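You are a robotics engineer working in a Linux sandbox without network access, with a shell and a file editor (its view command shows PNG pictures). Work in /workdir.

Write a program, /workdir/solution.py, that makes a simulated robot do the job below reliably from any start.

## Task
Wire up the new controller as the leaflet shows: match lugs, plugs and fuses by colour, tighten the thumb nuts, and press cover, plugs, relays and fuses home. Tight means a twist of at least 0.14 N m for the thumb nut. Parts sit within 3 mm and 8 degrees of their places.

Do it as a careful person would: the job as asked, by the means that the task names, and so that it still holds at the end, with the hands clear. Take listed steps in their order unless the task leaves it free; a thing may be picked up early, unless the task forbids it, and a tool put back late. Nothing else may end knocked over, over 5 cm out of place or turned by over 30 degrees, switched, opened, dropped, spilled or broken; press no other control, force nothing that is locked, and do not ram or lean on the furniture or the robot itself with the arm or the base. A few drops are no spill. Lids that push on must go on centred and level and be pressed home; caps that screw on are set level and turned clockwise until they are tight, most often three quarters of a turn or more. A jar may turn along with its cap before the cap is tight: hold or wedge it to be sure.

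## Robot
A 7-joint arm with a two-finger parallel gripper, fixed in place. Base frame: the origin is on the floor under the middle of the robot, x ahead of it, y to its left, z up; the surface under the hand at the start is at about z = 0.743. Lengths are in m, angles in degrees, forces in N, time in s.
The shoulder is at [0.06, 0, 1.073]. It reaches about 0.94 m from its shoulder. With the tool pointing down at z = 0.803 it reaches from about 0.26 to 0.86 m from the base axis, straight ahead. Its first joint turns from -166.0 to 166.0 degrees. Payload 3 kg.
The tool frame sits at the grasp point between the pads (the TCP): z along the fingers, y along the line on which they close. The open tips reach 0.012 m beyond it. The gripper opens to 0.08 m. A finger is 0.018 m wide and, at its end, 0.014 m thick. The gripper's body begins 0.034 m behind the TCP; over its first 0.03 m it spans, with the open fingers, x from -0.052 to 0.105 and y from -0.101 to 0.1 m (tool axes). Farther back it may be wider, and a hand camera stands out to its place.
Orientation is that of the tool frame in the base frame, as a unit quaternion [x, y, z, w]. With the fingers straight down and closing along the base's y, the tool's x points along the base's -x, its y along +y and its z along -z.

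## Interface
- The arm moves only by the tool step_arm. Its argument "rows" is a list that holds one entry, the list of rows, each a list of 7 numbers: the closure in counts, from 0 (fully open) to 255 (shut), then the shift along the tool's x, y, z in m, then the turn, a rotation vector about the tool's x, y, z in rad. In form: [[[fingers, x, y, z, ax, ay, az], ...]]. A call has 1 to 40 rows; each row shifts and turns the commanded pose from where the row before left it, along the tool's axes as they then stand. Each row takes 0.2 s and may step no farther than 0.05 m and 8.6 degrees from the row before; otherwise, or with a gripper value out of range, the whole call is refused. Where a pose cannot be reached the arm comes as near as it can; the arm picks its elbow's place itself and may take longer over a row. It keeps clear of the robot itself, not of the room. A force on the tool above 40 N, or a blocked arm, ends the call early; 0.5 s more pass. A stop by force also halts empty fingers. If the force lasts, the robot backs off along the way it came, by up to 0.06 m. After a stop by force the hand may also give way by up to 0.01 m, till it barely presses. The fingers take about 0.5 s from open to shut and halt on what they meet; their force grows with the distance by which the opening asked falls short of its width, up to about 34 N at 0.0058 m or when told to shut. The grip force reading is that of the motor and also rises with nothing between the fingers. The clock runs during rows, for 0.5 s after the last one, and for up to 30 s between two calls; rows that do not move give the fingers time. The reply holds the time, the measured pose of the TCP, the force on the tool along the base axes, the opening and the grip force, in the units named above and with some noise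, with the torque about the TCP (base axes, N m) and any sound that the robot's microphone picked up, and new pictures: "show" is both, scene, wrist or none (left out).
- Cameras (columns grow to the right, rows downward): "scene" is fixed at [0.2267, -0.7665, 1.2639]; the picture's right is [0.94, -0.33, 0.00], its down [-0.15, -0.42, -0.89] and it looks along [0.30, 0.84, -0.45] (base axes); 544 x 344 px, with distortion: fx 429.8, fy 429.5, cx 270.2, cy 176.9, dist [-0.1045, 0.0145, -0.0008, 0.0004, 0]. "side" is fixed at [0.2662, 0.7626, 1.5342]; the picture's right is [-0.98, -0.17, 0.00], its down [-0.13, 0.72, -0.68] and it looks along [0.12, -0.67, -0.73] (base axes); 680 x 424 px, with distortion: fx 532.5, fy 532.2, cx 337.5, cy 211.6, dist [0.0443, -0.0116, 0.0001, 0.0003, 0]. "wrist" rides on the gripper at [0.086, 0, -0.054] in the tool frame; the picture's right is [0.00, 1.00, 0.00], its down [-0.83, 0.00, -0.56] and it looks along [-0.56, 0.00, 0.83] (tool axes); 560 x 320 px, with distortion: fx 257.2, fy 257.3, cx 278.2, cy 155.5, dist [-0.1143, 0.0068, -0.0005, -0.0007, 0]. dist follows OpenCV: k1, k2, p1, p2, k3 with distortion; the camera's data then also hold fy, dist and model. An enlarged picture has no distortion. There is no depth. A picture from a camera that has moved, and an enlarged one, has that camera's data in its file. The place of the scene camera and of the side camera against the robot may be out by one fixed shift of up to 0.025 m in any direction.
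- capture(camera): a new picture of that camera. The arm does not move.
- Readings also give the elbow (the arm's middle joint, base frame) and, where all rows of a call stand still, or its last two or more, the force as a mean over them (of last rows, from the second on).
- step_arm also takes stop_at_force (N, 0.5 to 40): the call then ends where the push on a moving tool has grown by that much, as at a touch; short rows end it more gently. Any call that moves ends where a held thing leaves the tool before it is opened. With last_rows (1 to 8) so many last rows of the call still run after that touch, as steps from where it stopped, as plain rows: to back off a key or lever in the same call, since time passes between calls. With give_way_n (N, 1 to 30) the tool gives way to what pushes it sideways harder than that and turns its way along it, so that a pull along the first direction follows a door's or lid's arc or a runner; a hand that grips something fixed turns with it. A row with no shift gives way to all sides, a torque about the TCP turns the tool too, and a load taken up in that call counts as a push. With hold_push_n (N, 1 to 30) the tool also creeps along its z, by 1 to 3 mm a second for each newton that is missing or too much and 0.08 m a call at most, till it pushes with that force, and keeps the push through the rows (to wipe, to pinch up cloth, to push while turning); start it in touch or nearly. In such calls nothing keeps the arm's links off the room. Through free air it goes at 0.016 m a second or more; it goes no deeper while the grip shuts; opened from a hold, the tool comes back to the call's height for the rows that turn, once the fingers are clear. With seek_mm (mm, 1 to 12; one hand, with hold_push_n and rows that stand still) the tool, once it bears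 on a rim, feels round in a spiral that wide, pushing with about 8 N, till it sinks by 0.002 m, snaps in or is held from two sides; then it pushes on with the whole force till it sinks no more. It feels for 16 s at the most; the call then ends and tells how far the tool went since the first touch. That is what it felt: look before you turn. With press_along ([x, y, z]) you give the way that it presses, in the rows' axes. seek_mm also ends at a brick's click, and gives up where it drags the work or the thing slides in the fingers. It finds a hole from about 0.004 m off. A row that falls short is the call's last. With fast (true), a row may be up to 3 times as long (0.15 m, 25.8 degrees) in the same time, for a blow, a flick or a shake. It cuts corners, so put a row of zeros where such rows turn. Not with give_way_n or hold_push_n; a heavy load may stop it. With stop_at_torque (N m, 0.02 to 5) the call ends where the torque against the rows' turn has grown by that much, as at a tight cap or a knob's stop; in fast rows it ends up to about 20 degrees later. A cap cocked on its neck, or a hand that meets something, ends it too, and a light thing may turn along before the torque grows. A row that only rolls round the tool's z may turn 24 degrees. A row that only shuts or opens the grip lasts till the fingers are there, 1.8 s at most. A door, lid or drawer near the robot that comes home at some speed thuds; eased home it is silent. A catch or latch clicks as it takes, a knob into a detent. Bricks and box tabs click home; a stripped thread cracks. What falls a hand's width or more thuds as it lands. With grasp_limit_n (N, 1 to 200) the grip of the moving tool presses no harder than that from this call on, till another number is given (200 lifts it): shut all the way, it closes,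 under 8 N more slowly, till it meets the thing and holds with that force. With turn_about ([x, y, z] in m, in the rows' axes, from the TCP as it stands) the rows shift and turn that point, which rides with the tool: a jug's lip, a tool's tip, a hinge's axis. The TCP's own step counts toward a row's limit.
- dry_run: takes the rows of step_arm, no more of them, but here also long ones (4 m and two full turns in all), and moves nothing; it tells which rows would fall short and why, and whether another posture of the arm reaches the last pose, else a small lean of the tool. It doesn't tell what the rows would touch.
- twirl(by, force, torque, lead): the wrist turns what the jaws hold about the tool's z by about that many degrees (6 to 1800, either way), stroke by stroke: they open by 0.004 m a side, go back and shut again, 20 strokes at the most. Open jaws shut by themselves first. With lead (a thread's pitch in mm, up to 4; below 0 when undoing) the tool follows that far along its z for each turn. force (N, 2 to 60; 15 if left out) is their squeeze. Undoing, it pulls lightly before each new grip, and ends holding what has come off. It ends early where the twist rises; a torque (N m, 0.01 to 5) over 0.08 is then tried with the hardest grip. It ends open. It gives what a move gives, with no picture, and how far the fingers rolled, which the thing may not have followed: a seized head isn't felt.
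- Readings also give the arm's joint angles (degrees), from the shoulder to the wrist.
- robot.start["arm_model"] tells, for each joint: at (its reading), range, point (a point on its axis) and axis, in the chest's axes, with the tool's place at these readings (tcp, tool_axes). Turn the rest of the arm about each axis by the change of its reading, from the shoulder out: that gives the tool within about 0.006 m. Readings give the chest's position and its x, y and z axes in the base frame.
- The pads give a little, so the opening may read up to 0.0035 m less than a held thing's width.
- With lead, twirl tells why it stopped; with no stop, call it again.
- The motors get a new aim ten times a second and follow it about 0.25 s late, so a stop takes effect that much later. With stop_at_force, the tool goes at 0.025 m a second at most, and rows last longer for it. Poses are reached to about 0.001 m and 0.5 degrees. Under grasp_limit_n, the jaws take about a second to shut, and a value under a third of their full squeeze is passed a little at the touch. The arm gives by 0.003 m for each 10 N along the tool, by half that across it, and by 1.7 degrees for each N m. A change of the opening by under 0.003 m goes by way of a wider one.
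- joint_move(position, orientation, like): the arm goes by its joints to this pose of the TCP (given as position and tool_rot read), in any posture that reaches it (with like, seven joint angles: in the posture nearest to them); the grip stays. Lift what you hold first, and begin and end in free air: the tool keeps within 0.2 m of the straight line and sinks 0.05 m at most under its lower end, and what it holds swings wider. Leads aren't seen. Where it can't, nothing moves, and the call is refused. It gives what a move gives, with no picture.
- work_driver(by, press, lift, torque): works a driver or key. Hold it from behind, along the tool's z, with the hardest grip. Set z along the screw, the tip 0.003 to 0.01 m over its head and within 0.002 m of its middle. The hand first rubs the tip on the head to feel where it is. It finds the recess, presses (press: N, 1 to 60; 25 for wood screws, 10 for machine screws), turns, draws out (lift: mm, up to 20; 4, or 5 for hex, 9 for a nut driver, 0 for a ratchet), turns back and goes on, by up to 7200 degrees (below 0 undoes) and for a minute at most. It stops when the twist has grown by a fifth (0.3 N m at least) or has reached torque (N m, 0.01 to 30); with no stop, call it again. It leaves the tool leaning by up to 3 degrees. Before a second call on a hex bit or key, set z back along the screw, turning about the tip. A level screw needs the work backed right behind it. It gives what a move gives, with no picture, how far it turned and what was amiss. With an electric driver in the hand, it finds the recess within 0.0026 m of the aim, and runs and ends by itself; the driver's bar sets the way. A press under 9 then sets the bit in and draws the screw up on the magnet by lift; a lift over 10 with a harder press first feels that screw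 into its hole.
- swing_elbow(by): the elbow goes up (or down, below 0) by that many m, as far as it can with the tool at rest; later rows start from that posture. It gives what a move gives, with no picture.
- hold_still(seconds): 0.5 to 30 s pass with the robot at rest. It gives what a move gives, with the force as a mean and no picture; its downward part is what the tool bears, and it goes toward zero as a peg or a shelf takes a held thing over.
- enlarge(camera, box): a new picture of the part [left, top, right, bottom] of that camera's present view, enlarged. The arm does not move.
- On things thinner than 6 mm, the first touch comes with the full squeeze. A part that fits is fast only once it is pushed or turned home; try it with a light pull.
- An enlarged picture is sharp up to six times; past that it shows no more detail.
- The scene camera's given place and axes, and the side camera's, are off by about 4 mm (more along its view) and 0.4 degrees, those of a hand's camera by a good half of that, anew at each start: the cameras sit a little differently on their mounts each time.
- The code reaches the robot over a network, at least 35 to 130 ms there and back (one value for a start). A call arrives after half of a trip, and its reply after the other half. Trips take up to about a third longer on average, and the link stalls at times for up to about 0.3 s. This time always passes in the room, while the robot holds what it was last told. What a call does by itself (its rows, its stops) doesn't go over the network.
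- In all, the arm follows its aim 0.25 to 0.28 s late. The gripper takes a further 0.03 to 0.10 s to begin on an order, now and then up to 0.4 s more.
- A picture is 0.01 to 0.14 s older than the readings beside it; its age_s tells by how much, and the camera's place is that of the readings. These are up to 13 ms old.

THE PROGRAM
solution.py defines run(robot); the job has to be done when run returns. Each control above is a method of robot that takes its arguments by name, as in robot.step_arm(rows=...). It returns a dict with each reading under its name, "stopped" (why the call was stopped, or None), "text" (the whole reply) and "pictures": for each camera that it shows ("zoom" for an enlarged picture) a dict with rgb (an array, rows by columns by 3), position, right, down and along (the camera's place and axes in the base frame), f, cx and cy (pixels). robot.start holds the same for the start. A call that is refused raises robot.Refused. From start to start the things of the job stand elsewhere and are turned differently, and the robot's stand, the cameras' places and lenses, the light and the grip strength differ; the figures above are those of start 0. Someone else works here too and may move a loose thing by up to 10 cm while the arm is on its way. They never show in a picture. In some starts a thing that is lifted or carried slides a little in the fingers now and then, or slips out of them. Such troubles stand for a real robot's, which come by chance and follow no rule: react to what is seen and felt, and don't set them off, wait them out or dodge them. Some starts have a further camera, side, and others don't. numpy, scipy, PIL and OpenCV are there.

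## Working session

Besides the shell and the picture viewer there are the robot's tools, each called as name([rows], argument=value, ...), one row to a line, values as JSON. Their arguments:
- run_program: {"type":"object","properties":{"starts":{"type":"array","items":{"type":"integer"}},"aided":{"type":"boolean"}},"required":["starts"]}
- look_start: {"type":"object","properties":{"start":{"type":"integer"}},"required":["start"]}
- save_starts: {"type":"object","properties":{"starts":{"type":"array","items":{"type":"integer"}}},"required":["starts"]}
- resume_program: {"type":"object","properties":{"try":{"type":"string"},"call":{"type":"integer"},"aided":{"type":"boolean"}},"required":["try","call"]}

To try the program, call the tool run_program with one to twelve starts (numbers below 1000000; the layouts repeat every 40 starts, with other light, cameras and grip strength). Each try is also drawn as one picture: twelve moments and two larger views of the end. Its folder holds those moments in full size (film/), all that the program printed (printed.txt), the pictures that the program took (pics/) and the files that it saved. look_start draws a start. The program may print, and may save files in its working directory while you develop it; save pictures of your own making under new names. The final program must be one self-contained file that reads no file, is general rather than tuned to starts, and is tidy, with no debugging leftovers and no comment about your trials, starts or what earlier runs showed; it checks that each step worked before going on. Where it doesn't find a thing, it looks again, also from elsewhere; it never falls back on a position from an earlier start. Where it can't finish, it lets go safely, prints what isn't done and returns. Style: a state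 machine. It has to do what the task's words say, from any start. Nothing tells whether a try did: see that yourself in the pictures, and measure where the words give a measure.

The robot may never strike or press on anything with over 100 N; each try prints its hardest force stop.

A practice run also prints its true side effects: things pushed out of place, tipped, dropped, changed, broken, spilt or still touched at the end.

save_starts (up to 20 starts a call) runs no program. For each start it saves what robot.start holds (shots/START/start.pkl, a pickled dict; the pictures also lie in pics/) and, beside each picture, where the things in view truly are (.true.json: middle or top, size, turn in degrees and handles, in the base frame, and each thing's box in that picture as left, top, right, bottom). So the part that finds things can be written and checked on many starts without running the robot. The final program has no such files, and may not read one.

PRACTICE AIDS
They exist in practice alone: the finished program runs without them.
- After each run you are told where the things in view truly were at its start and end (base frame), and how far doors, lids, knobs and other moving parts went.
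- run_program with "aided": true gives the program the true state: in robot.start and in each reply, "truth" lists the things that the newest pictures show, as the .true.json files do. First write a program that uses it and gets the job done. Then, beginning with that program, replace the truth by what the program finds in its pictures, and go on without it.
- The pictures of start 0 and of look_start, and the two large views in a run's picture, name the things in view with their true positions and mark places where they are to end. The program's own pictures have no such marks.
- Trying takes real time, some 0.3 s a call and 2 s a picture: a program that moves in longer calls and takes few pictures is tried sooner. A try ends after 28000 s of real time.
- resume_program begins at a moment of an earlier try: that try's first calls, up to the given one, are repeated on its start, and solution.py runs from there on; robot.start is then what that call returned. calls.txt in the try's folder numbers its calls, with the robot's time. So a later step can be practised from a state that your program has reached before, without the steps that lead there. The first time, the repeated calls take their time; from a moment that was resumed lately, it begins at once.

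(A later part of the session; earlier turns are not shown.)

```bash
cd /workdir && cat src/25_colour.py src/27_search.py src/40_site.py; cat dev/tracer.py dev/build.py dev/ed.py ex/short.py dev/resume.py dev/sum.sh dev/tt.sh
```

```text
# --------------------------------------------------------------------------- colours

# Middle of the hue, half its range and the least saturation.
HUES = {"red": (357, 12, 0.42), "orange": (24, 12, 0.52), "yellow": (52, 13, 0.35),
        "green": (148, 28, 0.3), "blue": (222, 20, 0.38), "purple": (272, 22, 0.33)}


def ramp(values, zero, one):
    return np.clip((values - zero) / (one - zero), 0, 1).astype(np.float32)


def grey_balance(rgb):
    """The camera's colour cast, from the grey surfaces that fill most of a wide picture."""
    pixels = rgb.reshape(-1, 3)[::7]
    pixels = pixels[(pixels.min(axis=1) > 50) & (pixels.max(axis=1) < 245)]
    tint = pixels / pixels.mean(axis=1, keepdims=True)
    grey = np.ptp(tint, axis=1) < 0.3
    if grey.sum() < 100:
        return np.ones(3, np.float32)
    light = pixels[:, 1] >= np.median(pixels[grey, 1])
    return np.median(tint[grey & light], axis=0).astype(np.float32)


def ground_level(view, value):
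    """The brightness of the ground around each pixel."""
    window = int(np.clip(12 * view.f / view.eye[2], 9, 31))
    return cv2.resize(percentile_filter(value[5::10, 5::10], 65, size=window), value.shape[::-1]) + 1e-3


def colour_map(view, colour):
    """For each pixel of the view, from 0 to 1, how well it matches the colour."""
    if colour not in view.maps:
        balanced = cv2.GaussianBlur(view.rgb / view.mount.cast, (0, 0), 0.6) / np.float32(255)
        hue, saturation, value = cv2.split(cv2.cvtColor(balanced, cv2.COLOR_RGB2HSV))
        if colour in HUES:
            middle, half, least = HUES[colour]
            match = (ramp(np.abs(wrap(hue - middle)), half + 3, half - 3)
                     * ramp(saturation, least - 0.08, least + 0.08) * ramp(value * saturation, 0.06, 0.12))
        else:
            level = ground_level(view, value)
            match = {"grey": lambda: ramp(saturation, 0.3, 0.2),
                     "black": lambda: ramp(value / level, 0.85, 0.3) * ramp(value * saturation, 0.14, 0.09),
                     "white": lambda: ramp(value / level, 0.98, 1.25) * ramp(saturation, 0.25, 0.15)}[colour]()
        view.maps[colour] = match
    return view.maps[colour]


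class Plan:
    """A level grid of points, on which pictures are laid out as if seen from above."""

    def __init__(self, middle, reach, cell):
        self.cell = cell
        gx, gy = np.meshgrid(*[np.arange(-reach, reach, cell)] * 2)
        self.points = np.dstack([gx, gy, 0 * gx]) + middle

    def lay(self, view, image):
        return view.sample(view.project(self.points), image) * view.shows(self.points)

    def match(self, view, marks, yaws, count=1, apart=14.0):
        """The best level poses for a pattern of (colour, x, y, weight) marks, each with its score up to 1."""
        pad = int(max(np.hypot(x, y) for _, x, y, _ in marks) / self.cell) + 2
        rows, columns = self.points.shape[:2]
        maps = {c: np.pad(cv2.GaussianBlur(self.lay(view, colour_map(view, c)), (0, 0), 1.0), pad)
                for c in {mark[0] for mark in marks}}
        best, best_yaw = np.full((rows, columns), -1e9, np.float32), np.zeros((rows, columns))
        for yaw in yaws:
            total = np.zeros((rows, columns), np.float32)
            offsets = np.rint(apply(turn(Z, yaw), [(x, y, 0) for _, x, y, _ in marks]) / self.cell).astype(int) + pad
            for (colour, _, _, weight), (i, j, _) in zip(marks, offsets):
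                total += np.float32(weight) * maps[colour][j:j + rows, i:i + columns]
            best_yaw[total > best] = yaw
            best = np.maximum(best, total)
        best /= sum(max(0, mark[3]) for mark in marks)
        found = []
        for _ in range(count):
            peak = np.unravel_index(best.argmax(), best.shape)
            found.append((shift(self.points[peak]) @ turn(Z, best_yaw[peak]), float(best[peak])))
            cv2.circle(best, (int(peak[1]), int(peak[0])), int(apart / self.cell), -1.0, -1)
        return found
# --------------------------------------------------------------------------- silhouettes

CHANCE = np.random.default_rng(1)


def body_map(view, colour, lettered):
    """The colour's map, with white lettering and sheen painted over if the part bears any."""
    def closed(image, millimetres):
        return cv2.morphologyEx(image, cv2.MORPH_CLOSE, np.ones([int(millimetres * view.f / view.eye[2]) | 1] * 2))

    plain = colour_map(view, colour)
    if lettered and (colour, lettered) not in view.maps:
        filled = np.minimum(closed(plain, 18), 1.7 * closed(np.maximum(plain, colour_map(view, "white")), 2.5))
        view.maps[colour, lettered] = np.maximum(closed(plain, 3), filled)
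    return view.maps[colour, lettered] if lettered else plain


def edge_map(view, blur):
    """The view's edges, spread over some pixels, as vectors at twice their angle."""
    if ("edges", blur) not in view.maps:
        image = np.sqrt(cv2.GaussianBlur(view.rgb, (0, 0), 1.0) + 8)
        gx, gy = cv2.Sobel(image, -1, 1, 0, scale=0.125), cv2.Sobel(image, -1, 0, 1, scale=0.125)
        doubled = np.dstack([(gy * gy - gx * gx).sum(axis=2), -2 * (gx * gy).sum(axis=2)])
        doubled = unit(doubled) * ramp(np.linalg.norm(doubled, axis=2, keepdims=True) ** 0.5, 0.08, 0.35)
        view.maps["edges", blur] = cv2.GaussianBlur(doubled.astype(np.float32), (0, 0), blur) * np.float32(np.hypot(1, blur / 2.5))
    return view.maps["edges", blur]


def patches(part, view):
    """Where on the bench the view shows patches of the part's colour and thickness, the clearest first."""
    sigma = part.thickness / 2.5 * view.f / view.eye[2]
    shrink = min(1.0, 3.0 / sigma)
    small = cv2.resize(body_map(view, part.colour, bool(part.faces)), None, fx=shrink, fy=shrink, interpolation=cv2.INTER_AREA)
    strength = cv2.GaussianBlur(small, (0, 0), sigma * shrink) - 0.7 * cv2.GaussianBlur(small, (0, 0), 3 * sigma * shrink)
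    rows, columns = np.nonzero((strength >= cv2.dilate(strength, np.ones((7, 7)))) & (strength > 0.12))
    order = np.argsort(-strength[rows, columns])
    return view.at_height((np.column_stack([columns, rows])[order] + 0.5) / shrink - 0.5, 10.0)


def silhouette_scores(part, views, poses, band):
    """For each pose, from 0 to 1, how well the part's outline divides its colour from the surroundings."""
    blob = part.blob
    outward = band * unit(blob.n1 + blob.n2)
    probes = np.vstack([(blob.points + blob.corners.mean(axis=0)) / 2, blob.points - outward, blob.points + outward])
    probes = probes @ poses[:, :3, :3].transpose(0, 2, 1) + poses[:, None, :3, 3]
    total = 0.0
    for view in views:
        eyes = np.einsum("nji,nj->ni", poses[:, :3, :3], view.eye - poses[:, :3, 3])
        front1, front2 = (eyes @ n.T > (blob.points * n).sum(axis=1) for n in (blob.n1, blob.n2))
        rim = front1 != front2
        core, inner, outer = np.split(view.sample(view.project(probes), body_map(view, part.colour, bool(part.faces))), 3, axis=1)
        step = (np.minimum(core + 0.1, inner) - outer) / np.maximum(core.max(axis=1, keepdims=True), 0.4)
        total = total + ((0.6 * ramp(step, 0.05, 0.45) + 0.4 * step) * rim).sum(axis=1) / np.maximum(rim.sum(axis=1), 1)
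    return total / len(views)


def colour_share(part, view, pose):
    """How much of the part's colour the view shows where the part would be."""
    core = (part.blob.points + part.blob.corners.mean(axis=0)) / 2
    return float(view.sample(view.project([apply(pose, core)]), body_map(view, part.colour, bool(part.faces))).mean())


def edge_scores(shape, views, poses, band):
    """For each pose, up to 1, how well the shape's edges run along those of the views."""
    some = slice(None, None, 1 + len(shape.points) // 600)
    points, total = shape.points[some], 0.0
    for view in views:
        eyes = np.einsum("nji,nj->ni", poses[:, :3, :3], view.eye - poses[:, :3, 3])
        front1, front2 = (eyes @ n[some].T > (points * n[some]).sum(axis=1) for n in (shape.n1, shape.n2))
        i, j = np.nonzero((front1 != front2) | (front1 & shape.sharp[some]))
        pixels, ahead = (view.project(np.einsum("nij,nj->ni", poses[i, :3, :3], p[j]) + poses[i, :3, 3])
                         for p in (points, points + 0.1 * shape.tangents[some]))
        (tx, ty), (column, row) = unit(ahead - pixels).T, np.clip(np.rint(pixels), 0, view.size - 1).astype(int).T
        edges = edge_map(view, 2 ** int(np.log2(max(1.0, 0.7 * band * view.pixels_per_mm(poses[0, :3, 3])))))[row, column]
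        along = np.clip(edges[:, 0] * (tx * tx - ty * ty) + edges[:, 1] * 2 * tx * ty, 0, 1)
        total = total + np.bincount(i, along, len(poses)) / (np.bincount(i, None, len(poses)) + 5)
    return total / len(views)


def scattered(poses, count, spread):
    """`count` copies of each pose, shifted and turned on the spot by chance; the first stays as it is."""
    out = np.repeat(poses, count, axis=0)
    noise = CHANCE.normal(size=(len(out), 6)) * spread
    noise[::count] = 0
    out[:, :3, 3] += noise[:, :3]
    out[:, :3, :3] = Rotation.from_rotvec(noise[:, 3:], degrees=True).as_matrix() @ out[:, :3, :3]
    return out


def climb(part, views, poses, spread, band, keep, by_edges=False):
    """Improves the best few of the poses in ever finer random steps. Gives them with their scores, the best first."""
    def judged(width):
        scores = silhouette_scores(part, views, poses, width)
        return 0.4 * scores + edge_scores(part.shape, views, poses, width) if by_edges else scores

    poses = poses[np.argsort(-judged(band))[:keep]]
    finest = max(0.8, 1.8 / min(view.pixels_per_mm(poses[0, :3, 3]) for view in views))
    for share in np.geomspace(1.0, 0.35 * finest / band, 12):
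        poses = scattered(poses, 24, share * np.asarray(spread))
        poses = poses[np.arange(0, len(poses), 24) + judged(max(finest, share * band)).reshape(-1, 24).argmax(axis=1)]
    return sorted(zip(poses, judged(finest)), key=lambda found: -found[1])


def sightings(part, view, terrain):
    """Resting poses in which the view may show the part, with their scores, the likeliest first."""
    middle, size = part.blob.corners.mean(axis=0), np.ptp(part.blob.corners, axis=0).max()
    spots = patches(part, view)
    found = []
    for spot in spots[terrain.is_open(spots) & part.can_be_at(spots)][:20]:
        heights = [terrain.floor(spot) + apply(rest, middle)[2] for rest in part.rests]
        poses = np.array([shift(view.at_height(view.project(spot), z) - apply(rest, middle)) @ rest
                          for rest, z in zip(part.rests, heights)])
        step = part.thickness / 5
        pose, score = climb(part, [view], scattered(poses, int(12 * size), (size / 6, size / 6, 0, 0, 0, 180)),
                            (step, step, 0, 0, 0, 125 * step / size), part.thickness / 3, 4)[0]
        found.append((pose, min(score, 0.1 + colour_share(part, view, pose))))
    found += [(nest, 0.65 * colour_share(part, view, nest)) for nest in part.nests if view.shows(nest[:3, 3])]
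    kept = []
    for pose, score in sorted(found, key=lambda f: -f[1]):
        if terrain.is_open(apply(pose, middle)) and all(norm((pose - other)[:2, 3]) > 10 for other, _ in kept):
            kept.append((pose, score))
    return kept


def faces_view(face, pose, view):
    place = pose @ face.place
    return unit(view.eye - place[:3, 3]) @ place[:3, 2] > 0.25


def lettering_score(faces, pose, views):
    """From 0 to 1, how well the white on the faces lies where it should at this pose."""
    wanted, seen = [[0.0]], [[200.0]]
    for view, face in itertools.product(views, faces):
        if faces_view(face, pose, view):
            white = view.sample(view.project(apply(pose, face.points))).min(axis=2)
            white = np.maximum(white - np.percentile(white, 40), 0)
            seen.append(cv2.GaussianBlur(white, (0, 0), 2.5).ravel())
            wanted.append(cv2.GaussianBlur(face.white, (0, 0), 2.5).ravel())
    return float(unit(np.concatenate(wanted)) @ unit(np.concatenate(seen)))


def follow_wire(view, colour, pose):
    """Points along the wire that leaves a part's tail, and the turn of the part that would uncoil the wire."""
    image = cv2.GaussianBlur(colour_map(view, colour), (0, 0), 1.0)
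    bends = np.array([-40, -24, -12, -4, 4, 12, 24, 40])
    paths, turns, scores = apply(pose, [[(-17, 0, 0)]]), np.zeros(1), np.zeros(1)
    outward, best = heading(-pose[:3, 0]), (0.0, paths[0], 0.0)
    while len(paths[0]) < 80 and norm((paths[0, -1] - OUTLET)[:2]) > 50:
        paths, turns = np.repeat(paths, len(bends), axis=0), (turns[:, None] + bends).ravel()
        angles = np.radians(outward + turns)
        tips = paths[:, -1] + 4 * np.column_stack([np.cos(angles), np.sin(angles), 0 * angles])
        fresh = (np.linalg.norm(paths - tips[:, None], axis=2).min(axis=1) > 3.5) & view.shows(tips)
        scores = (scores[:, None] - (bends / 50) ** 2).ravel() + fresh * view.sample(view.project([tips]), image)[0] - 0.35
        order = np.argsort(-scores)
        _, first = np.unique(np.rint(np.column_stack([tips[order, :2] / 2, turns[order] / 15])), axis=0, return_index=True)
        kept = order[np.sort(first)[:300]]
        paths, turns, scores = np.concatenate([paths, tips[:, None]], axis=1)[kept], turns[kept], scores[kept]
        if scores[0] > best[0]:
            best = scores[0], paths[0], turns[0]
    _, path, turned = best
    onward = heading(OUTLET - path[-1])
    return path, turned + wrap(onward - outward - turned) - onward
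# --------------------------------------------------------------------------- finding the board

def spot_board(view, middle, reach):
    """The board's rough pose in the base frame, and the share of its landmarks that agree."""
    plan = Plan((middle[0], middle[1], SURFACE_HEIGHT + 16), reach, 4.0)
    pose, share = plan.match(view, LANDMARKS, np.arange(0, 360, 2.5))[0]
    return lifted(pose, -16), share


def rough_board_poses(arm):
    """Guesses at the board's pose: from the fixed cameras, then from the hand looking around."""
    for name, picture in arm.robot.start["pictures"].items():
        if name != "wrist":
            view = View(picture, Mount())
            view.mount.cast = grey_balance(view.rgb)
            yield spot_board(view, (0, 0), 1000)
    for bearing in (0, 45, 90, 0, -45, -90):
        arm.mount.to_work = shift(0, 0, -SURFACE_HEIGHT)
        spot = apply(turn(Z, bearing), (450, 0, 0))
        arm.travel(arm.viewpoint(spot, bearing, 25, 460), height=300)
        view = arm.look(spot, 1100, exact=False)
        arm.mount.to_work = np.eye(4)
        arm.mount.cast = grey_balance(view.rgb)
        yield spot_board(view, spot, 600)


def register_board(matches, mount, spread):
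    """Fits the board's pose and the camera's mount to the board's edges as matched in several views."""
    to_work, error, scale = mount.to_work, untwist(mount.error), mount.scale

    def errors(change):
        mount.to_work = twist([*change[:3], 0, 0, change[3]]) @ to_work
        mount.error, mount.scale = twist(error + change[4:10]), scale + change[10] / 100
        return np.concatenate([m.errors(np.eye(4)) for m in matches])

    def prior(change):
        return np.r_[(error + change[4:10]) / (1.0, 1.0, 1.5, 0.1, 0.1, 0.1), (100 * (scale - 1) + change[10]) / 0.1]

    errors(robust_step(errors, 11, np.concatenate([m.weight for m in matches]), spread, prior))


def match_board(view):
    """The board's edges in one view, found without trusting the camera's place to better than a few millimetres."""
    pose = likeliest(BOARD, slides(view, 7), view)
    pose, _ = fit(BOARD, pose, [view], (4, 4, 4, 0.3, 0.3, 1), (3.0, 2.0, 1.4, 1.0, 0.7))
    match = EdgeMatch(view, BOARD, pose, 2.5)
    match.weight *= np.abs(match.errors(pose)) < 1.2
    return match


def locate_board(arm, rough):
    """Looks at the board from several sides and sets the board frame. Tells whether the views agree."""
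    mount = arm.mount
    mount.to_work, mount.error, mount.scale = inverse(rough), np.eye(4), 1.0
    middle = np.array([0.0, -80.0, 15.0])
    outlook = arm.viewpoint(middle, 0, 30, 340)
    arm.travel(outlook, height=max(outlook[2, 3], arm.pose[2, 3]))
    wide = arm.look(middle, 520)
    mount.cast, mount.to_work = grey_balance(wide.rgb), np.eye(4)
    better, share = spot_board(wide, rough[:2, 3], 400)
    mount.to_work = inverse(better if share > 0.65 else rough)
    if share <= 0.65:
        return False
    matches = [match_board(wide)]
    for point, yaw, lean, distance, field in (((10, 0, 15), 0, 45, 220, 260), ((12, 95, 20), -75, 0, 160, 140),
                                              ((5, -190, 20), 0, -8, 180, 190), ((5, -200, 20), 90, 0, 160, 160),
                                              ((12, 95, 20), 105, 30, 170, 140)):
        register_board(matches, mount, 5.0)
        pose = arm.viewpoint(np.array(point, float), yaw, lean, distance)
        if arm.margin(pose) > 3:
            arm.travel(pose, height=80)
            matches.append(match_board(arm.look(point, field)))
    register_board(matches, mount, 5.0)
    for reach in (3, 2, 2):
        matches = [EdgeMatch(m.view, BOARD, np.eye(4), reach) for m in matches]
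        register_board(matches, mount, 0.5)
    agreed = sum(agreement([m], np.eye(4), 0.3) > 0.4 for m in matches)
    return agreed >= max(4, len(matches) - 1)
import pickle,time,sys as _sys
np.set_printoptions(suppress=True,precision=2,linewidth=170)
LOG=open('log.pkl','wb'); NCALL=[0]; T0=time.time(); NV=[0]
_OUT=_sys.stdout; _sys.stdout=open('trace.txt','w',buffering=1)
TIME_LIMIT=2400; SKIP_AFTER=4
class Counted:
    def __init__(s,r): s._r=r; s.start=r.start; s.Refused=r.Refused
    def __getattr__(s,n):
        f=getattr(s._r,n)
        def g(**kw):
            NCALL[0]+=1; s.kw={k:v for k,v in kw.items() if k!='rows'}; s.name=n
            return f(**kw)
        return g
_init=Arm.__init__
def _i(self,robot):
    r=Counted(robot)
    if RESUME: r.start={**RESUME['start'],**{k:v for k,v in robot.start.items() if k not in ('pictures','arm_model')}}; NCALL[0]=RESUME['n']; r.start['pictures']['wrist']['rgb']=np.zeros(RESUME['shape'],np.uint8)
    _init(self,r)
    st={k:v for k,v in r.start.items() if k!='pictures'}; st['pictures']={'wrist':{k:v for k,v in r.start['pictures']['wrist'].items() if k!='rgb'}}
    pickle.dump(dict(kind='start',n=0,start=st,shape=r.start['pictures']['wrist']['rgb'].shape),LOG)
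RESUME=None
Arm.__init__=_i
def _where():
    f=_sys._getframe(2); o=[]
    while f and len(o)<2:
        if f.f_code.co_name not in ('follow','move','stay','run','<module>','_run_code','_run_module_as_main','_l','g','<genexpr>'): o.append(f.f_code.co_name)
        f=f.f_back
    return '<'.join(o)
_take=Arm.take_reply
STD=('clock','position','tool_rot','wrist_force','torque','width','finger_force','joint angles','elbow','chest ','joints allow','stops so far')
def _t(self,reply,aim=None):
    r=_take(self,reply,aim); lean,yaw=self.attitude(self.pose)
    ex=[l for l in reply['text'].split('\n') if not l.startswith(STD)]
    print(f"  #{NCALL[0]} t{reply['clock']:.0f} {_where()} p{np.round(self.pose[:3,3],1)} y{yaw:.0f} l{norm(lean):.0f} d{np.round((self.pose-self.aim)[:3,3],1)} F{np.round(self.force,1)} w{self.width:.1f}/{reply['finger_force']:.0f}",' | '.join(ex))
    pickle.dump(dict(kind='move',n=NCALL[0],reply={k:v for k,v in reply.items() if k!='pictures'},pose=self.pose,aim=self.aim,kw=self.robot.kw,opening=self.opening,mount=dict(self.mount.__dict__)),LOG); LOG.flush()
    return r
Arm.take_reply=_t
_look=Arm.look
def _l(self,point,field,exact=True):
    v=_look(self,point,field,exact)
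    print(f'  #{NCALL[0]} view {NV[0]} {_where()} at {np.round(point)}'); v.number=NV[0]; NV[0]+=1
    pickle.dump(dict(kind='view',n=NCALL[0],number=v.number,where=_where(),point=np.array(point),pose=self.pose,width=self.width,given=v.given,f=v.f,centre=v.centre,mount=dict(self.mount.__dict__),png=cv2.imencode('.jpg',v.rgb[:,:,::-1].astype(np.uint8),[cv2.IMWRITE_JPEG_QUALITY,98,cv2.IMWRITE_JPEG_SAMPLING_FACTOR,cv2.IMWRITE_JPEG_SAMPLING_FACTOR_444])[1].tobytes()),LOG); LOG.flush()
    return v
Arm.look=_l
_fit=fit
def fit(shape,guess,views,*a,**k):
    p,q=_fit(shape,guess,views,*a,**k); who=_sys._getframe(1).f_code.co_name
    if who=='<genexpr>': who=_sys._getframe(2).f_code.co_name
    if shape is not BOARD and who not in ('best_fit','any_pose_in'): print(f'   fit {who} q{q:.2f} at{np.round(p[:3,3],1)} moved{np.round(np.r_[(p-guess)[:3,3],untwist(p@inverse(guess))[3:]],1)}')
    return p,q
def _pq(who,p,q): print(f'   fit {who} q{q:.2f} at{np.round(p[:3,3],1)} x{np.round(p[:3,0],2)} z{np.round(p[:3,2],2)}')
_bf=best_fit
def best_fit(fits):
    p,q=_bf(fits); _pq(_sys._getframe(1).f_code.co_name,p,q); return p,q
_ap=Part.any_pose_in
def _a(self,views,rough):
    p,q=_ap(self,views,rough); _pq('any_pose_in',p,q); return p,q
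Part.any_pose_in=_a
_br=Planner.best_route
def _b(self,pose,aside):
    r=_br(self,pose,aside); arm=self.arm
    if not r: print('   route none'); return r
    g=r.grip; h=r.goal.pose@inverse(g.held); f=lambda h:f"y{arm.attitude(h)[1]:.0f} l{lean_of(h)*(1 if h[2,0]>=0 else -1):.0f} m{arm.margin(h):.0f}"
    print(f"   route cost {r.cost:.1f} w{g.width:.0f}/{g.opening:.0f} {f(g.hand)} -> {'seat' if r.goal.is_seat else np.round(r.goal.pose[:3,3])} {f(h)} coil {self.part.coil and round(self.part.coil)}")
    return r
Planner.best_route=_b
PARTKEYS=('done','was_put_in','last_seen','lost_at','coil','failed_grips','setbacks','times_moved','times_in_the_way','is_tight','is_kinked')
def _wrapstate(n):
    f=getattr(Job,n)
    def g(self):
        if n not in ('next_part','carry','review'): print(f'== {n} {self.part.name if self.part else ""} (after call {NCALL[0]}, cpu {time.process_time():.0f})')
        pickle.dump(dict(kind='state',n=NCALL[0],state=n,done=[p.name for p in self.parts if p.done],parts={p.name:{k:v for k,v in p.__dict__.items() if k in PARTKEYS} for p in self.parts},
            part=self.part and self.part.name,held=self.held,partpose=self.pose,goal=self.goal and tuple(self.goal),grip=self.grip and tuple(self.grip),offsets=self.arm.camera_offsets[-12:],
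            aside=self.aside,coil=self.part and self.part.coil,wide=self.wide and self.wide.number,views=[v.number for v in self.views]),LOG)
        if self.arm.reply['clock']>TIME_LIMIT and n=='next_part': print('OUT OF TIME'); return self.finish
        if n=='next_part':
            for p in [p for p in self.parts if not p.done and (p.setbacks>SKIP_AFTER or getattr(p,'unseen',0)>1)]:
                print('SKIPPED',p.name); gone=[p]+[q for q in self.parts if getattr(q,'lug',None) is p]
                self.parts=[q for q in self.parts if q not in gone]; self.pressed_in=[q for q in self.pressed_in if q not in gone]
                for q in self.parts: q.relies_on=[r for r in q.relies_on if r not in gone]
        try: return f(self)
        except Setback as e:
            if 'nowhere' in str(e): self.part.unseen=getattr(self.part,'unseen',0)+1
            raise
    g.__name__=n; setattr(Job,n,g)
for n in ('next_part','review','search','plan','approach','pick_up','carry','put_in','set_down','check','recover','final_check','finish','drag','put_back','mend','undo'):
    if hasattr(Job,n): _wrapstate(n)
_ji0=Job.__init__
def _j0(self,robot):
    _ji0(self,robot)
    if RESUME:
        self.arm.mount.__dict__.update(RESUME['mount']); self.arm.camera_offsets=RESUME['offsets']; self.arm.opening=RESUME['opening']
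        self.arm.base_aim=inverse(self.arm.mount.to_work)@RESUME['aim']
        for p in self.parts: p.__dict__.update(RESUME['parts'][p.name])
        self.find_board=self.next_part
        if RESUME['state'] in ('carry','put_in','check','set_down','search'):
            self.turn_to([p for p in self.parts if p.name==RESUME['part']][0],RESUME['aside']); self.held=RESUME['held']; self.pose=RESUME['partpose']; self.find_board=getattr(self,RESUME['state'])
            if RESUME['grip']: self.grip=Grip(*RESUME['grip']); self.goal=Goal(*RESUME['goal'])
Job.__init__=_j0
_run=run
def run(robot):
    try: _run(robot)
    except Exception:
        import traceback; traceback.print_exc(file=_sys.stdout); raise
"""build.py [extra ...]: solution.py = src/* (+ dev/trace.py and extras when given)"""
import glob,sys
parts=[open(f).read().strip('\n') for f in sorted(glob.glob('/workdir/src/*.py'))]
if len(sys.argv)>1:
    parts+=[open('/workdir/dev/tracer.py').read()]+[open(f).read() for f in sys.argv[1:] if f!='trace']
open('/workdir/solution.py','w').write('\n\n\n'.join(parts)+'\n')
def edit(name, *pairs):
    p=f'/workdir/src/{name}.py' if name[0].isdigit() else name; s=open(p).read()
    for a,b in zip(pairs[::2],pairs[1::2]):
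        assert s.count(a)==1,(name,a,s.count(a))
        s=s.replace(a,b)
    open(p,'w').write(s)
_js=Job.__init__
def _j1(self,robot):
    _js(self,robot)
    self.parts=[p for p in self.parts if ('black' in p.name or not isinstance(p,(Lug,Nut,Plug)))]
    self.pressed_in=[p for p in self.pressed_in if p in self.parts]
    for q in self.parts: q.relies_on=[]
Job.__init__=_j1
TIME_LIMIT=1300
"""resume.py rundir call|'part name' : writes ex/_resume.py for that moment; prints the call"""
from lib import *
import base64
d=sys.argv[1]; d=rundir(d) if d.isdigit() else '/workdir/runs/'+d
L=readlog(d)
if sys.argv[2].isdigit():
    n=int(sys.argv[2]); st=dict([e for e in L if e['kind']=='state' and e['n']<=n][-1],n=n); k=len([e for e in L if e['n']<=n]); L.insert(k,st)
else: k=[i for i,e in enumerate(L) if e['kind']=='state' and e['state']=='search' and sys.argv[2] in e['part']][0]
mv=[e for e in L[:k] if e['kind']=='move'][-1]; mo=[e for e in L if 'mount' in e][-1]['mount']
R=dict(L[k],start=L[0]['start'],shape=L[0]['shape'],mount=mo,opening=mv['opening'],aim=mo['to_work']@inverse(mv['mount']['to_work'])@mv['aim'])
if len(sys.argv)>3: R['state']=sys.argv[3]
open('/workdir/ex/_resume.py','w').write(f"import base64\nRESUME=pickle.loads(base64.b64decode({base64.b64encode(pickle.dumps(R))!r}))\n")
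print('call',L[k]['n'],R['state'],R['part'])
#!/bin/bash
# sum.sh run : setbacks of each start
for d in $(ls -dv /workdir/runs/$(printf %03d $((10#$1)))_start${2:-*}); do echo "--- $(basename $d)"; awk '/^  #/{n=$1} !/^  #|^   fit|^== |^TUMB|^ /{m=substr($0,1,84); if(m==p){printf " %s",n} else {printf "\n%s %s",m,n}; p=m}END{print ""}' $d/trace.txt | sed 's/thumb nut on the/nut/g; s/ stud:/:/; /^$/d'; done
#!/bin/bash
# tt.sh run start from to [grep -v pattern]
./tr.sh $1 $2 | awk -v a=$3 -v b=$4 '/^ #/{n=substr($1,2)+0} n>=a && n<=b' | grep -Ev "${5:-^$}" | cut -c1-${W:-170}
```

```bash
cd /workdir/dev && cat tr.sh; for s in 80 84 87; do ./tr.sh 22 $s | grep -E "^== put_in (cover|relay|.*fuse)|seek<install" | cut -c1-260; done | head -50; cat t_slide.py
```

```text
#!/bin/bash
# tr.sh run : shortened trace
d=$(ls -d /workdir/runs/$(printf %03d $((10#$1)))_start${2:-*} | head -1)
sed 's/(the readings are from after the stop)//; s/; the commanded pose.*//; s/mean force: [^|]*|\?//; s/the force on the tool changed by as much as was asked/force/; s/it sank and bears again, or is held from two sides/sank/; s/the tool went since the first touch/went/; s/stopped in row/stop/; s/  */ /g; s/\[ /[/g' $d/trace.txt
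 #28 t50 seek<install p[34.1 -84.7 27.4] y0 l0 d[0. 0. 0.] F[-0.1 0.4 -0.5] w11.3/45 went: [-0.0012, -0.0006, -0.0006] | stop 8: sank
== put_in cover (after call 124, cpu 10)
 #127 t236 seek<install p[0.7 -3.1 46.2] y92 l2 d[0. 0. 0.] F[-14.6 -0.3 11.2] w43.7/45 went: [0.0006, -0.0035, -0.0008]
 #128 t241 seek<install p[-0. -4.4 46.4] y95 l1 d[0. 0. 0.] F[1.6 -1.3 -0.7] w44.6/45 went: [-0.0006, -0.001, 0.0001] | stop 8: sank
== put_in cover (after call 140, cpu 12)
 #143 t274 seek<install p[-0.2 -2.3 48.2] y89 l0 d[0. 0. 0.] F[-0.2 -0.1 1.7] w43.4/45 went: [-0.0004, -0.0022, -0.0006] | stop 8: the force on the tool passed its limit at 40 N 
 #144 t275 seek<install p[-0.1 -2.4 48.3] y89 l0 d[0. 0. 0.] F[0.6 -0.2 0.3] w43.4/46 stop 2: the force on the tool passed its limit at 40 N 
== put_in cover (after call 155, cpu 13)
== put_in cover (after call 170, cpu 14)
 #172 t339 seek<install p[0.1 0.5 48. ] y90 l20 d[0. 0. 0.] F[2.1 -10.5 9.1] w43.2/46 went: [-0.0002, 0.0001, -0.0006]
 #173 t355 seek<install p[0.4 2. 47.6] y95 l24 d[0. 0. 0.] F[-10.3 1.2 7.8] w44.8/45 went: [0.0003, 0.0014, -0.0007]
== put_in cover (after call 185, cpu 16)
 #187 t383 seek<install p[-0.2 -24.9 44.9] y90 l1 d[0. 0. 0.] F[-0.9 -1.5 -0.1] w43.7/45 went: [-0.0002, -0.0001, -0.0018] | heard: snap | stop 8: sank
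== put_in relay 1 (after call 210, cpu 24)
 #213 t437 seek<install p[-40.1 -157.9 40.8] y-0 l2 d[0. 0. 0.] F[0.2 -0.2 0.9] w28.2/45 went: [0.0005, -0.0001, -0.0066] | heard: snap | stop 8: sank
== put_in relay 2 (after call 238, cpu 33)
 #241 t495 seek<install p[-39.5 -214.9 41.2] y-0 l11 d[0. 0. 0.] F[-1.3 -0.6 1.7] w28.4/46 went: [0.0002, -0.0001, -0.0074] | heard: snap | stop 8: sank
== put_in green fuse (after call 303, cpu 51)
 #306 t615 seek<install p[10.1 -270.8 36. ] y90 l40 d[0. 0. 0.] F[0. 0.7 0.5] w8.4/45 went: [0.0001, -0.0003, -0.0081] | heard: snap | stop 8: sank
== put_in orange fuse (after call 332, cpu 55)
 #335 t661 seek<install p[-28.8 -270.7 38.9] y-1 l51 d[0. 0. 0.] F[-0.3 -0.2 0.6] w28.8/44 went: [0.0009, -0.0004, -0.0082] | heard: snap | stop 8: sank
 #29 t60 seek<install p[35.8 -82.9 26.6] y0 l4 d[0. 0. 0.] F[1.1 -0.3 0.6] w11.3/33 went: [-0.0002, 0.0003, -0.0008] | stop 8: sank
== put_in cover (after call 125, cpu 13)
 #129 t234 seek<install p[0.4 0.9 46.3] y90 l9 d[0. 0. 0.] F[-0.1 0.3 0.4] w43.6/33 went: [-0.0004, 0.0001, -0.0007] | heard: snap | stop 8: sank
== put_in relay 1 (after call 150, cpu 22)
 #153 t287 seek<install p[-41.5 -158.1 41.7] y0 l2 d[0. 0. 0.] F[-0.9 -0.4 2.2] w28.8/33 went: [-0.001, -0.0009, -0.01] | heard: snap | stop 8: sank
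== put_in relay 2 (after call 174, cpu 32)
 #177 t337 seek<install p[-39.8 -217. 39.2] y90 l40 d[0. 0. 0.] F[1.1 0.5 0.5] w30.5/33 went: [0.0003, -0.0002, -0.0076] | heard: snap | stop 8: sank
== put_in green fuse (after call 214, cpu 43)
 #217 t413 seek<install p[22.2 -270.1 32.9] y179 l38 d[0. 0. 0.] F[-1.3 0.4 0.9] w28.4/33 went: [-0.0007, -0.0011, -0.0072] | heard: snap | stop 8: sank
== put_in orange fuse (after call 242, cpu 46)
 #246 t461 seek<install p[-28.9 -270.4 37.7] y180 l47 d[0. 0. 0.] F[-0.1 -0.4 -0.6] w28.8/33 went: [0.0003, 0.0008, -0.0083] | heard: snap | stop 8: sank
 #93 t170 seek<install p[36.1 -83.4 26.5] y0 l8 d[0. 0. 0.] F[-1. -0.3 0.4] w11.0/40 went: [0.001, 0.0006, -0.0091] | stop 8: sank
== put_in cover (after call 194, cpu 38)
 #197 t352 seek<install p[0.1 1.5 47.1] y90 l1 d[0. 0. 0.] F[0.4 0.2 -0.4] w43.2/40 went: [-0.0001, 0.0002, -0.0007] | stop 8: sank
 #198 t354 seek<install p[0.1 1.5 47.1] y90 l1 d[0. 0. 0.] F[0.6 0.4 -0.6] w43.2/39 went: [-0.0001, 0.0, 0.0002] | stop 7: sank
== put_in relay 1 (after call 225, cpu 47)
 #229 t430 seek<install p[-41.5 -158.1 57.9] y6 l5 d[0. 0. 0.] F[9.4 13.1 7.8] w27.6/41 went: [-0.0004, -0.0015, 0.0002]
 #230 t447 seek<install p[-40.6 -156.9 58. ] y6 l3 d[0. 0. 0.] F[-1.3 0.4 11.6] w27.6/40 went: [-0.0002, 0.0015, 0.0001]
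== put_in relay 1 (after call 233, cpu 47)
 #237 t469 seek<install p[-38.6 -153.6 58.9] y3 l8 d[0. 0. 0.] F[-0.6 -1.6 5.4] w27.6/41 went: [-0.0029, 0.0013, 0.0004]
 #238 t475 seek<install p[-39. -155. 58.6] y4 l7 d[0. 0. 0.] F[-0.1 0.6 2.1] w28.1/40 went: [0.001, -0.0012, -0.0004] | stop 8: sank
== put_in relay 1 (after call 263, cpu 56)
 #267 t538 seek<install p[-41.7 -158. 41.3] y-0 l2 d[0. 0. 0.] F[-0.7 -0.8 1.6] w28.4/40 went: [-0.0009, -0.0012, -0.0101] | heard: snap | stop 8: sank
== put_in relay 2 (after call 316, cpu 78)
 #319 t648 seek<install p[-39.7 -214.9 42.6] y0 l2 d[0. 0. 0.] F[-0.5 -0.8 0.4] w28.5/40 went: [-0.0012, -0.0006, -0.0101] | heard: snap | stop 8: sank
== put_in green fuse (after call 341, cpu 82)
 #344 t699 seek<install p[10.3 -268.1 37.3] y-90 l3 d[0. 0. 0.] F[-0.5 0.4 2.5] w7.9/40 went: [-0.0021, 0.0013, -0.0111] | heard: snap | stop 8: sank
== put_in orange fuse (after call 365, cpu 86)
 #369 t747 seek<install p[-39.7 -269.3 37.4] y-90 l3 d[0. 0. 0.] F[-0.4 1. 3.1] w8.2/40 went: [-0.0018, 0.002, -0.0112] | heard: snap | stop 8: sank
"""t_slide.py run... : wide search of in-hand poses; lists those that slid"""
from cache import *
for run in sys.argv[1:]:
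  for R in runs(run):
    for v in R.views('pose_in_hand'):
        st=v.e['st']; part=allparts()[st['part']]; pads=v.hand@shift(0,0,6); ex=v.hand@st['held']
        F=lambda g:fit(part.shape,g,[v],(1,0.3,1,1.5,3,1),pivot=pads)
        p0,q0=F(ex)
        if q0>0.62: continue
        o=[]
        for d in (X,Z,unit(X+Z),unit(Z-0.4*X)):
            g=likeliest(part.shape,[pads@shift(by*d)@turn(Y,pi)@inverse(pads)@ex for by in np.linspace(-14,14,43) for pi in range(-44,45,2)],v)
            p,q=F(F(g)[0]); o.append((q,untwist(inverse(pads)@p@inverse(ex)@pads)[[0,2,4]].round().tolist()))
        print(run,R.start,v.e['n'],part.name[:11],f'{q0:.2f} g',(-v.hand[2,[0,2]]).round(1),' '.join(f'{q:.2f}{d}'.replace('.0,',',').replace('.0]',']').replace(' ','') for q,d in sorted(o)[::-1][:3]))
```

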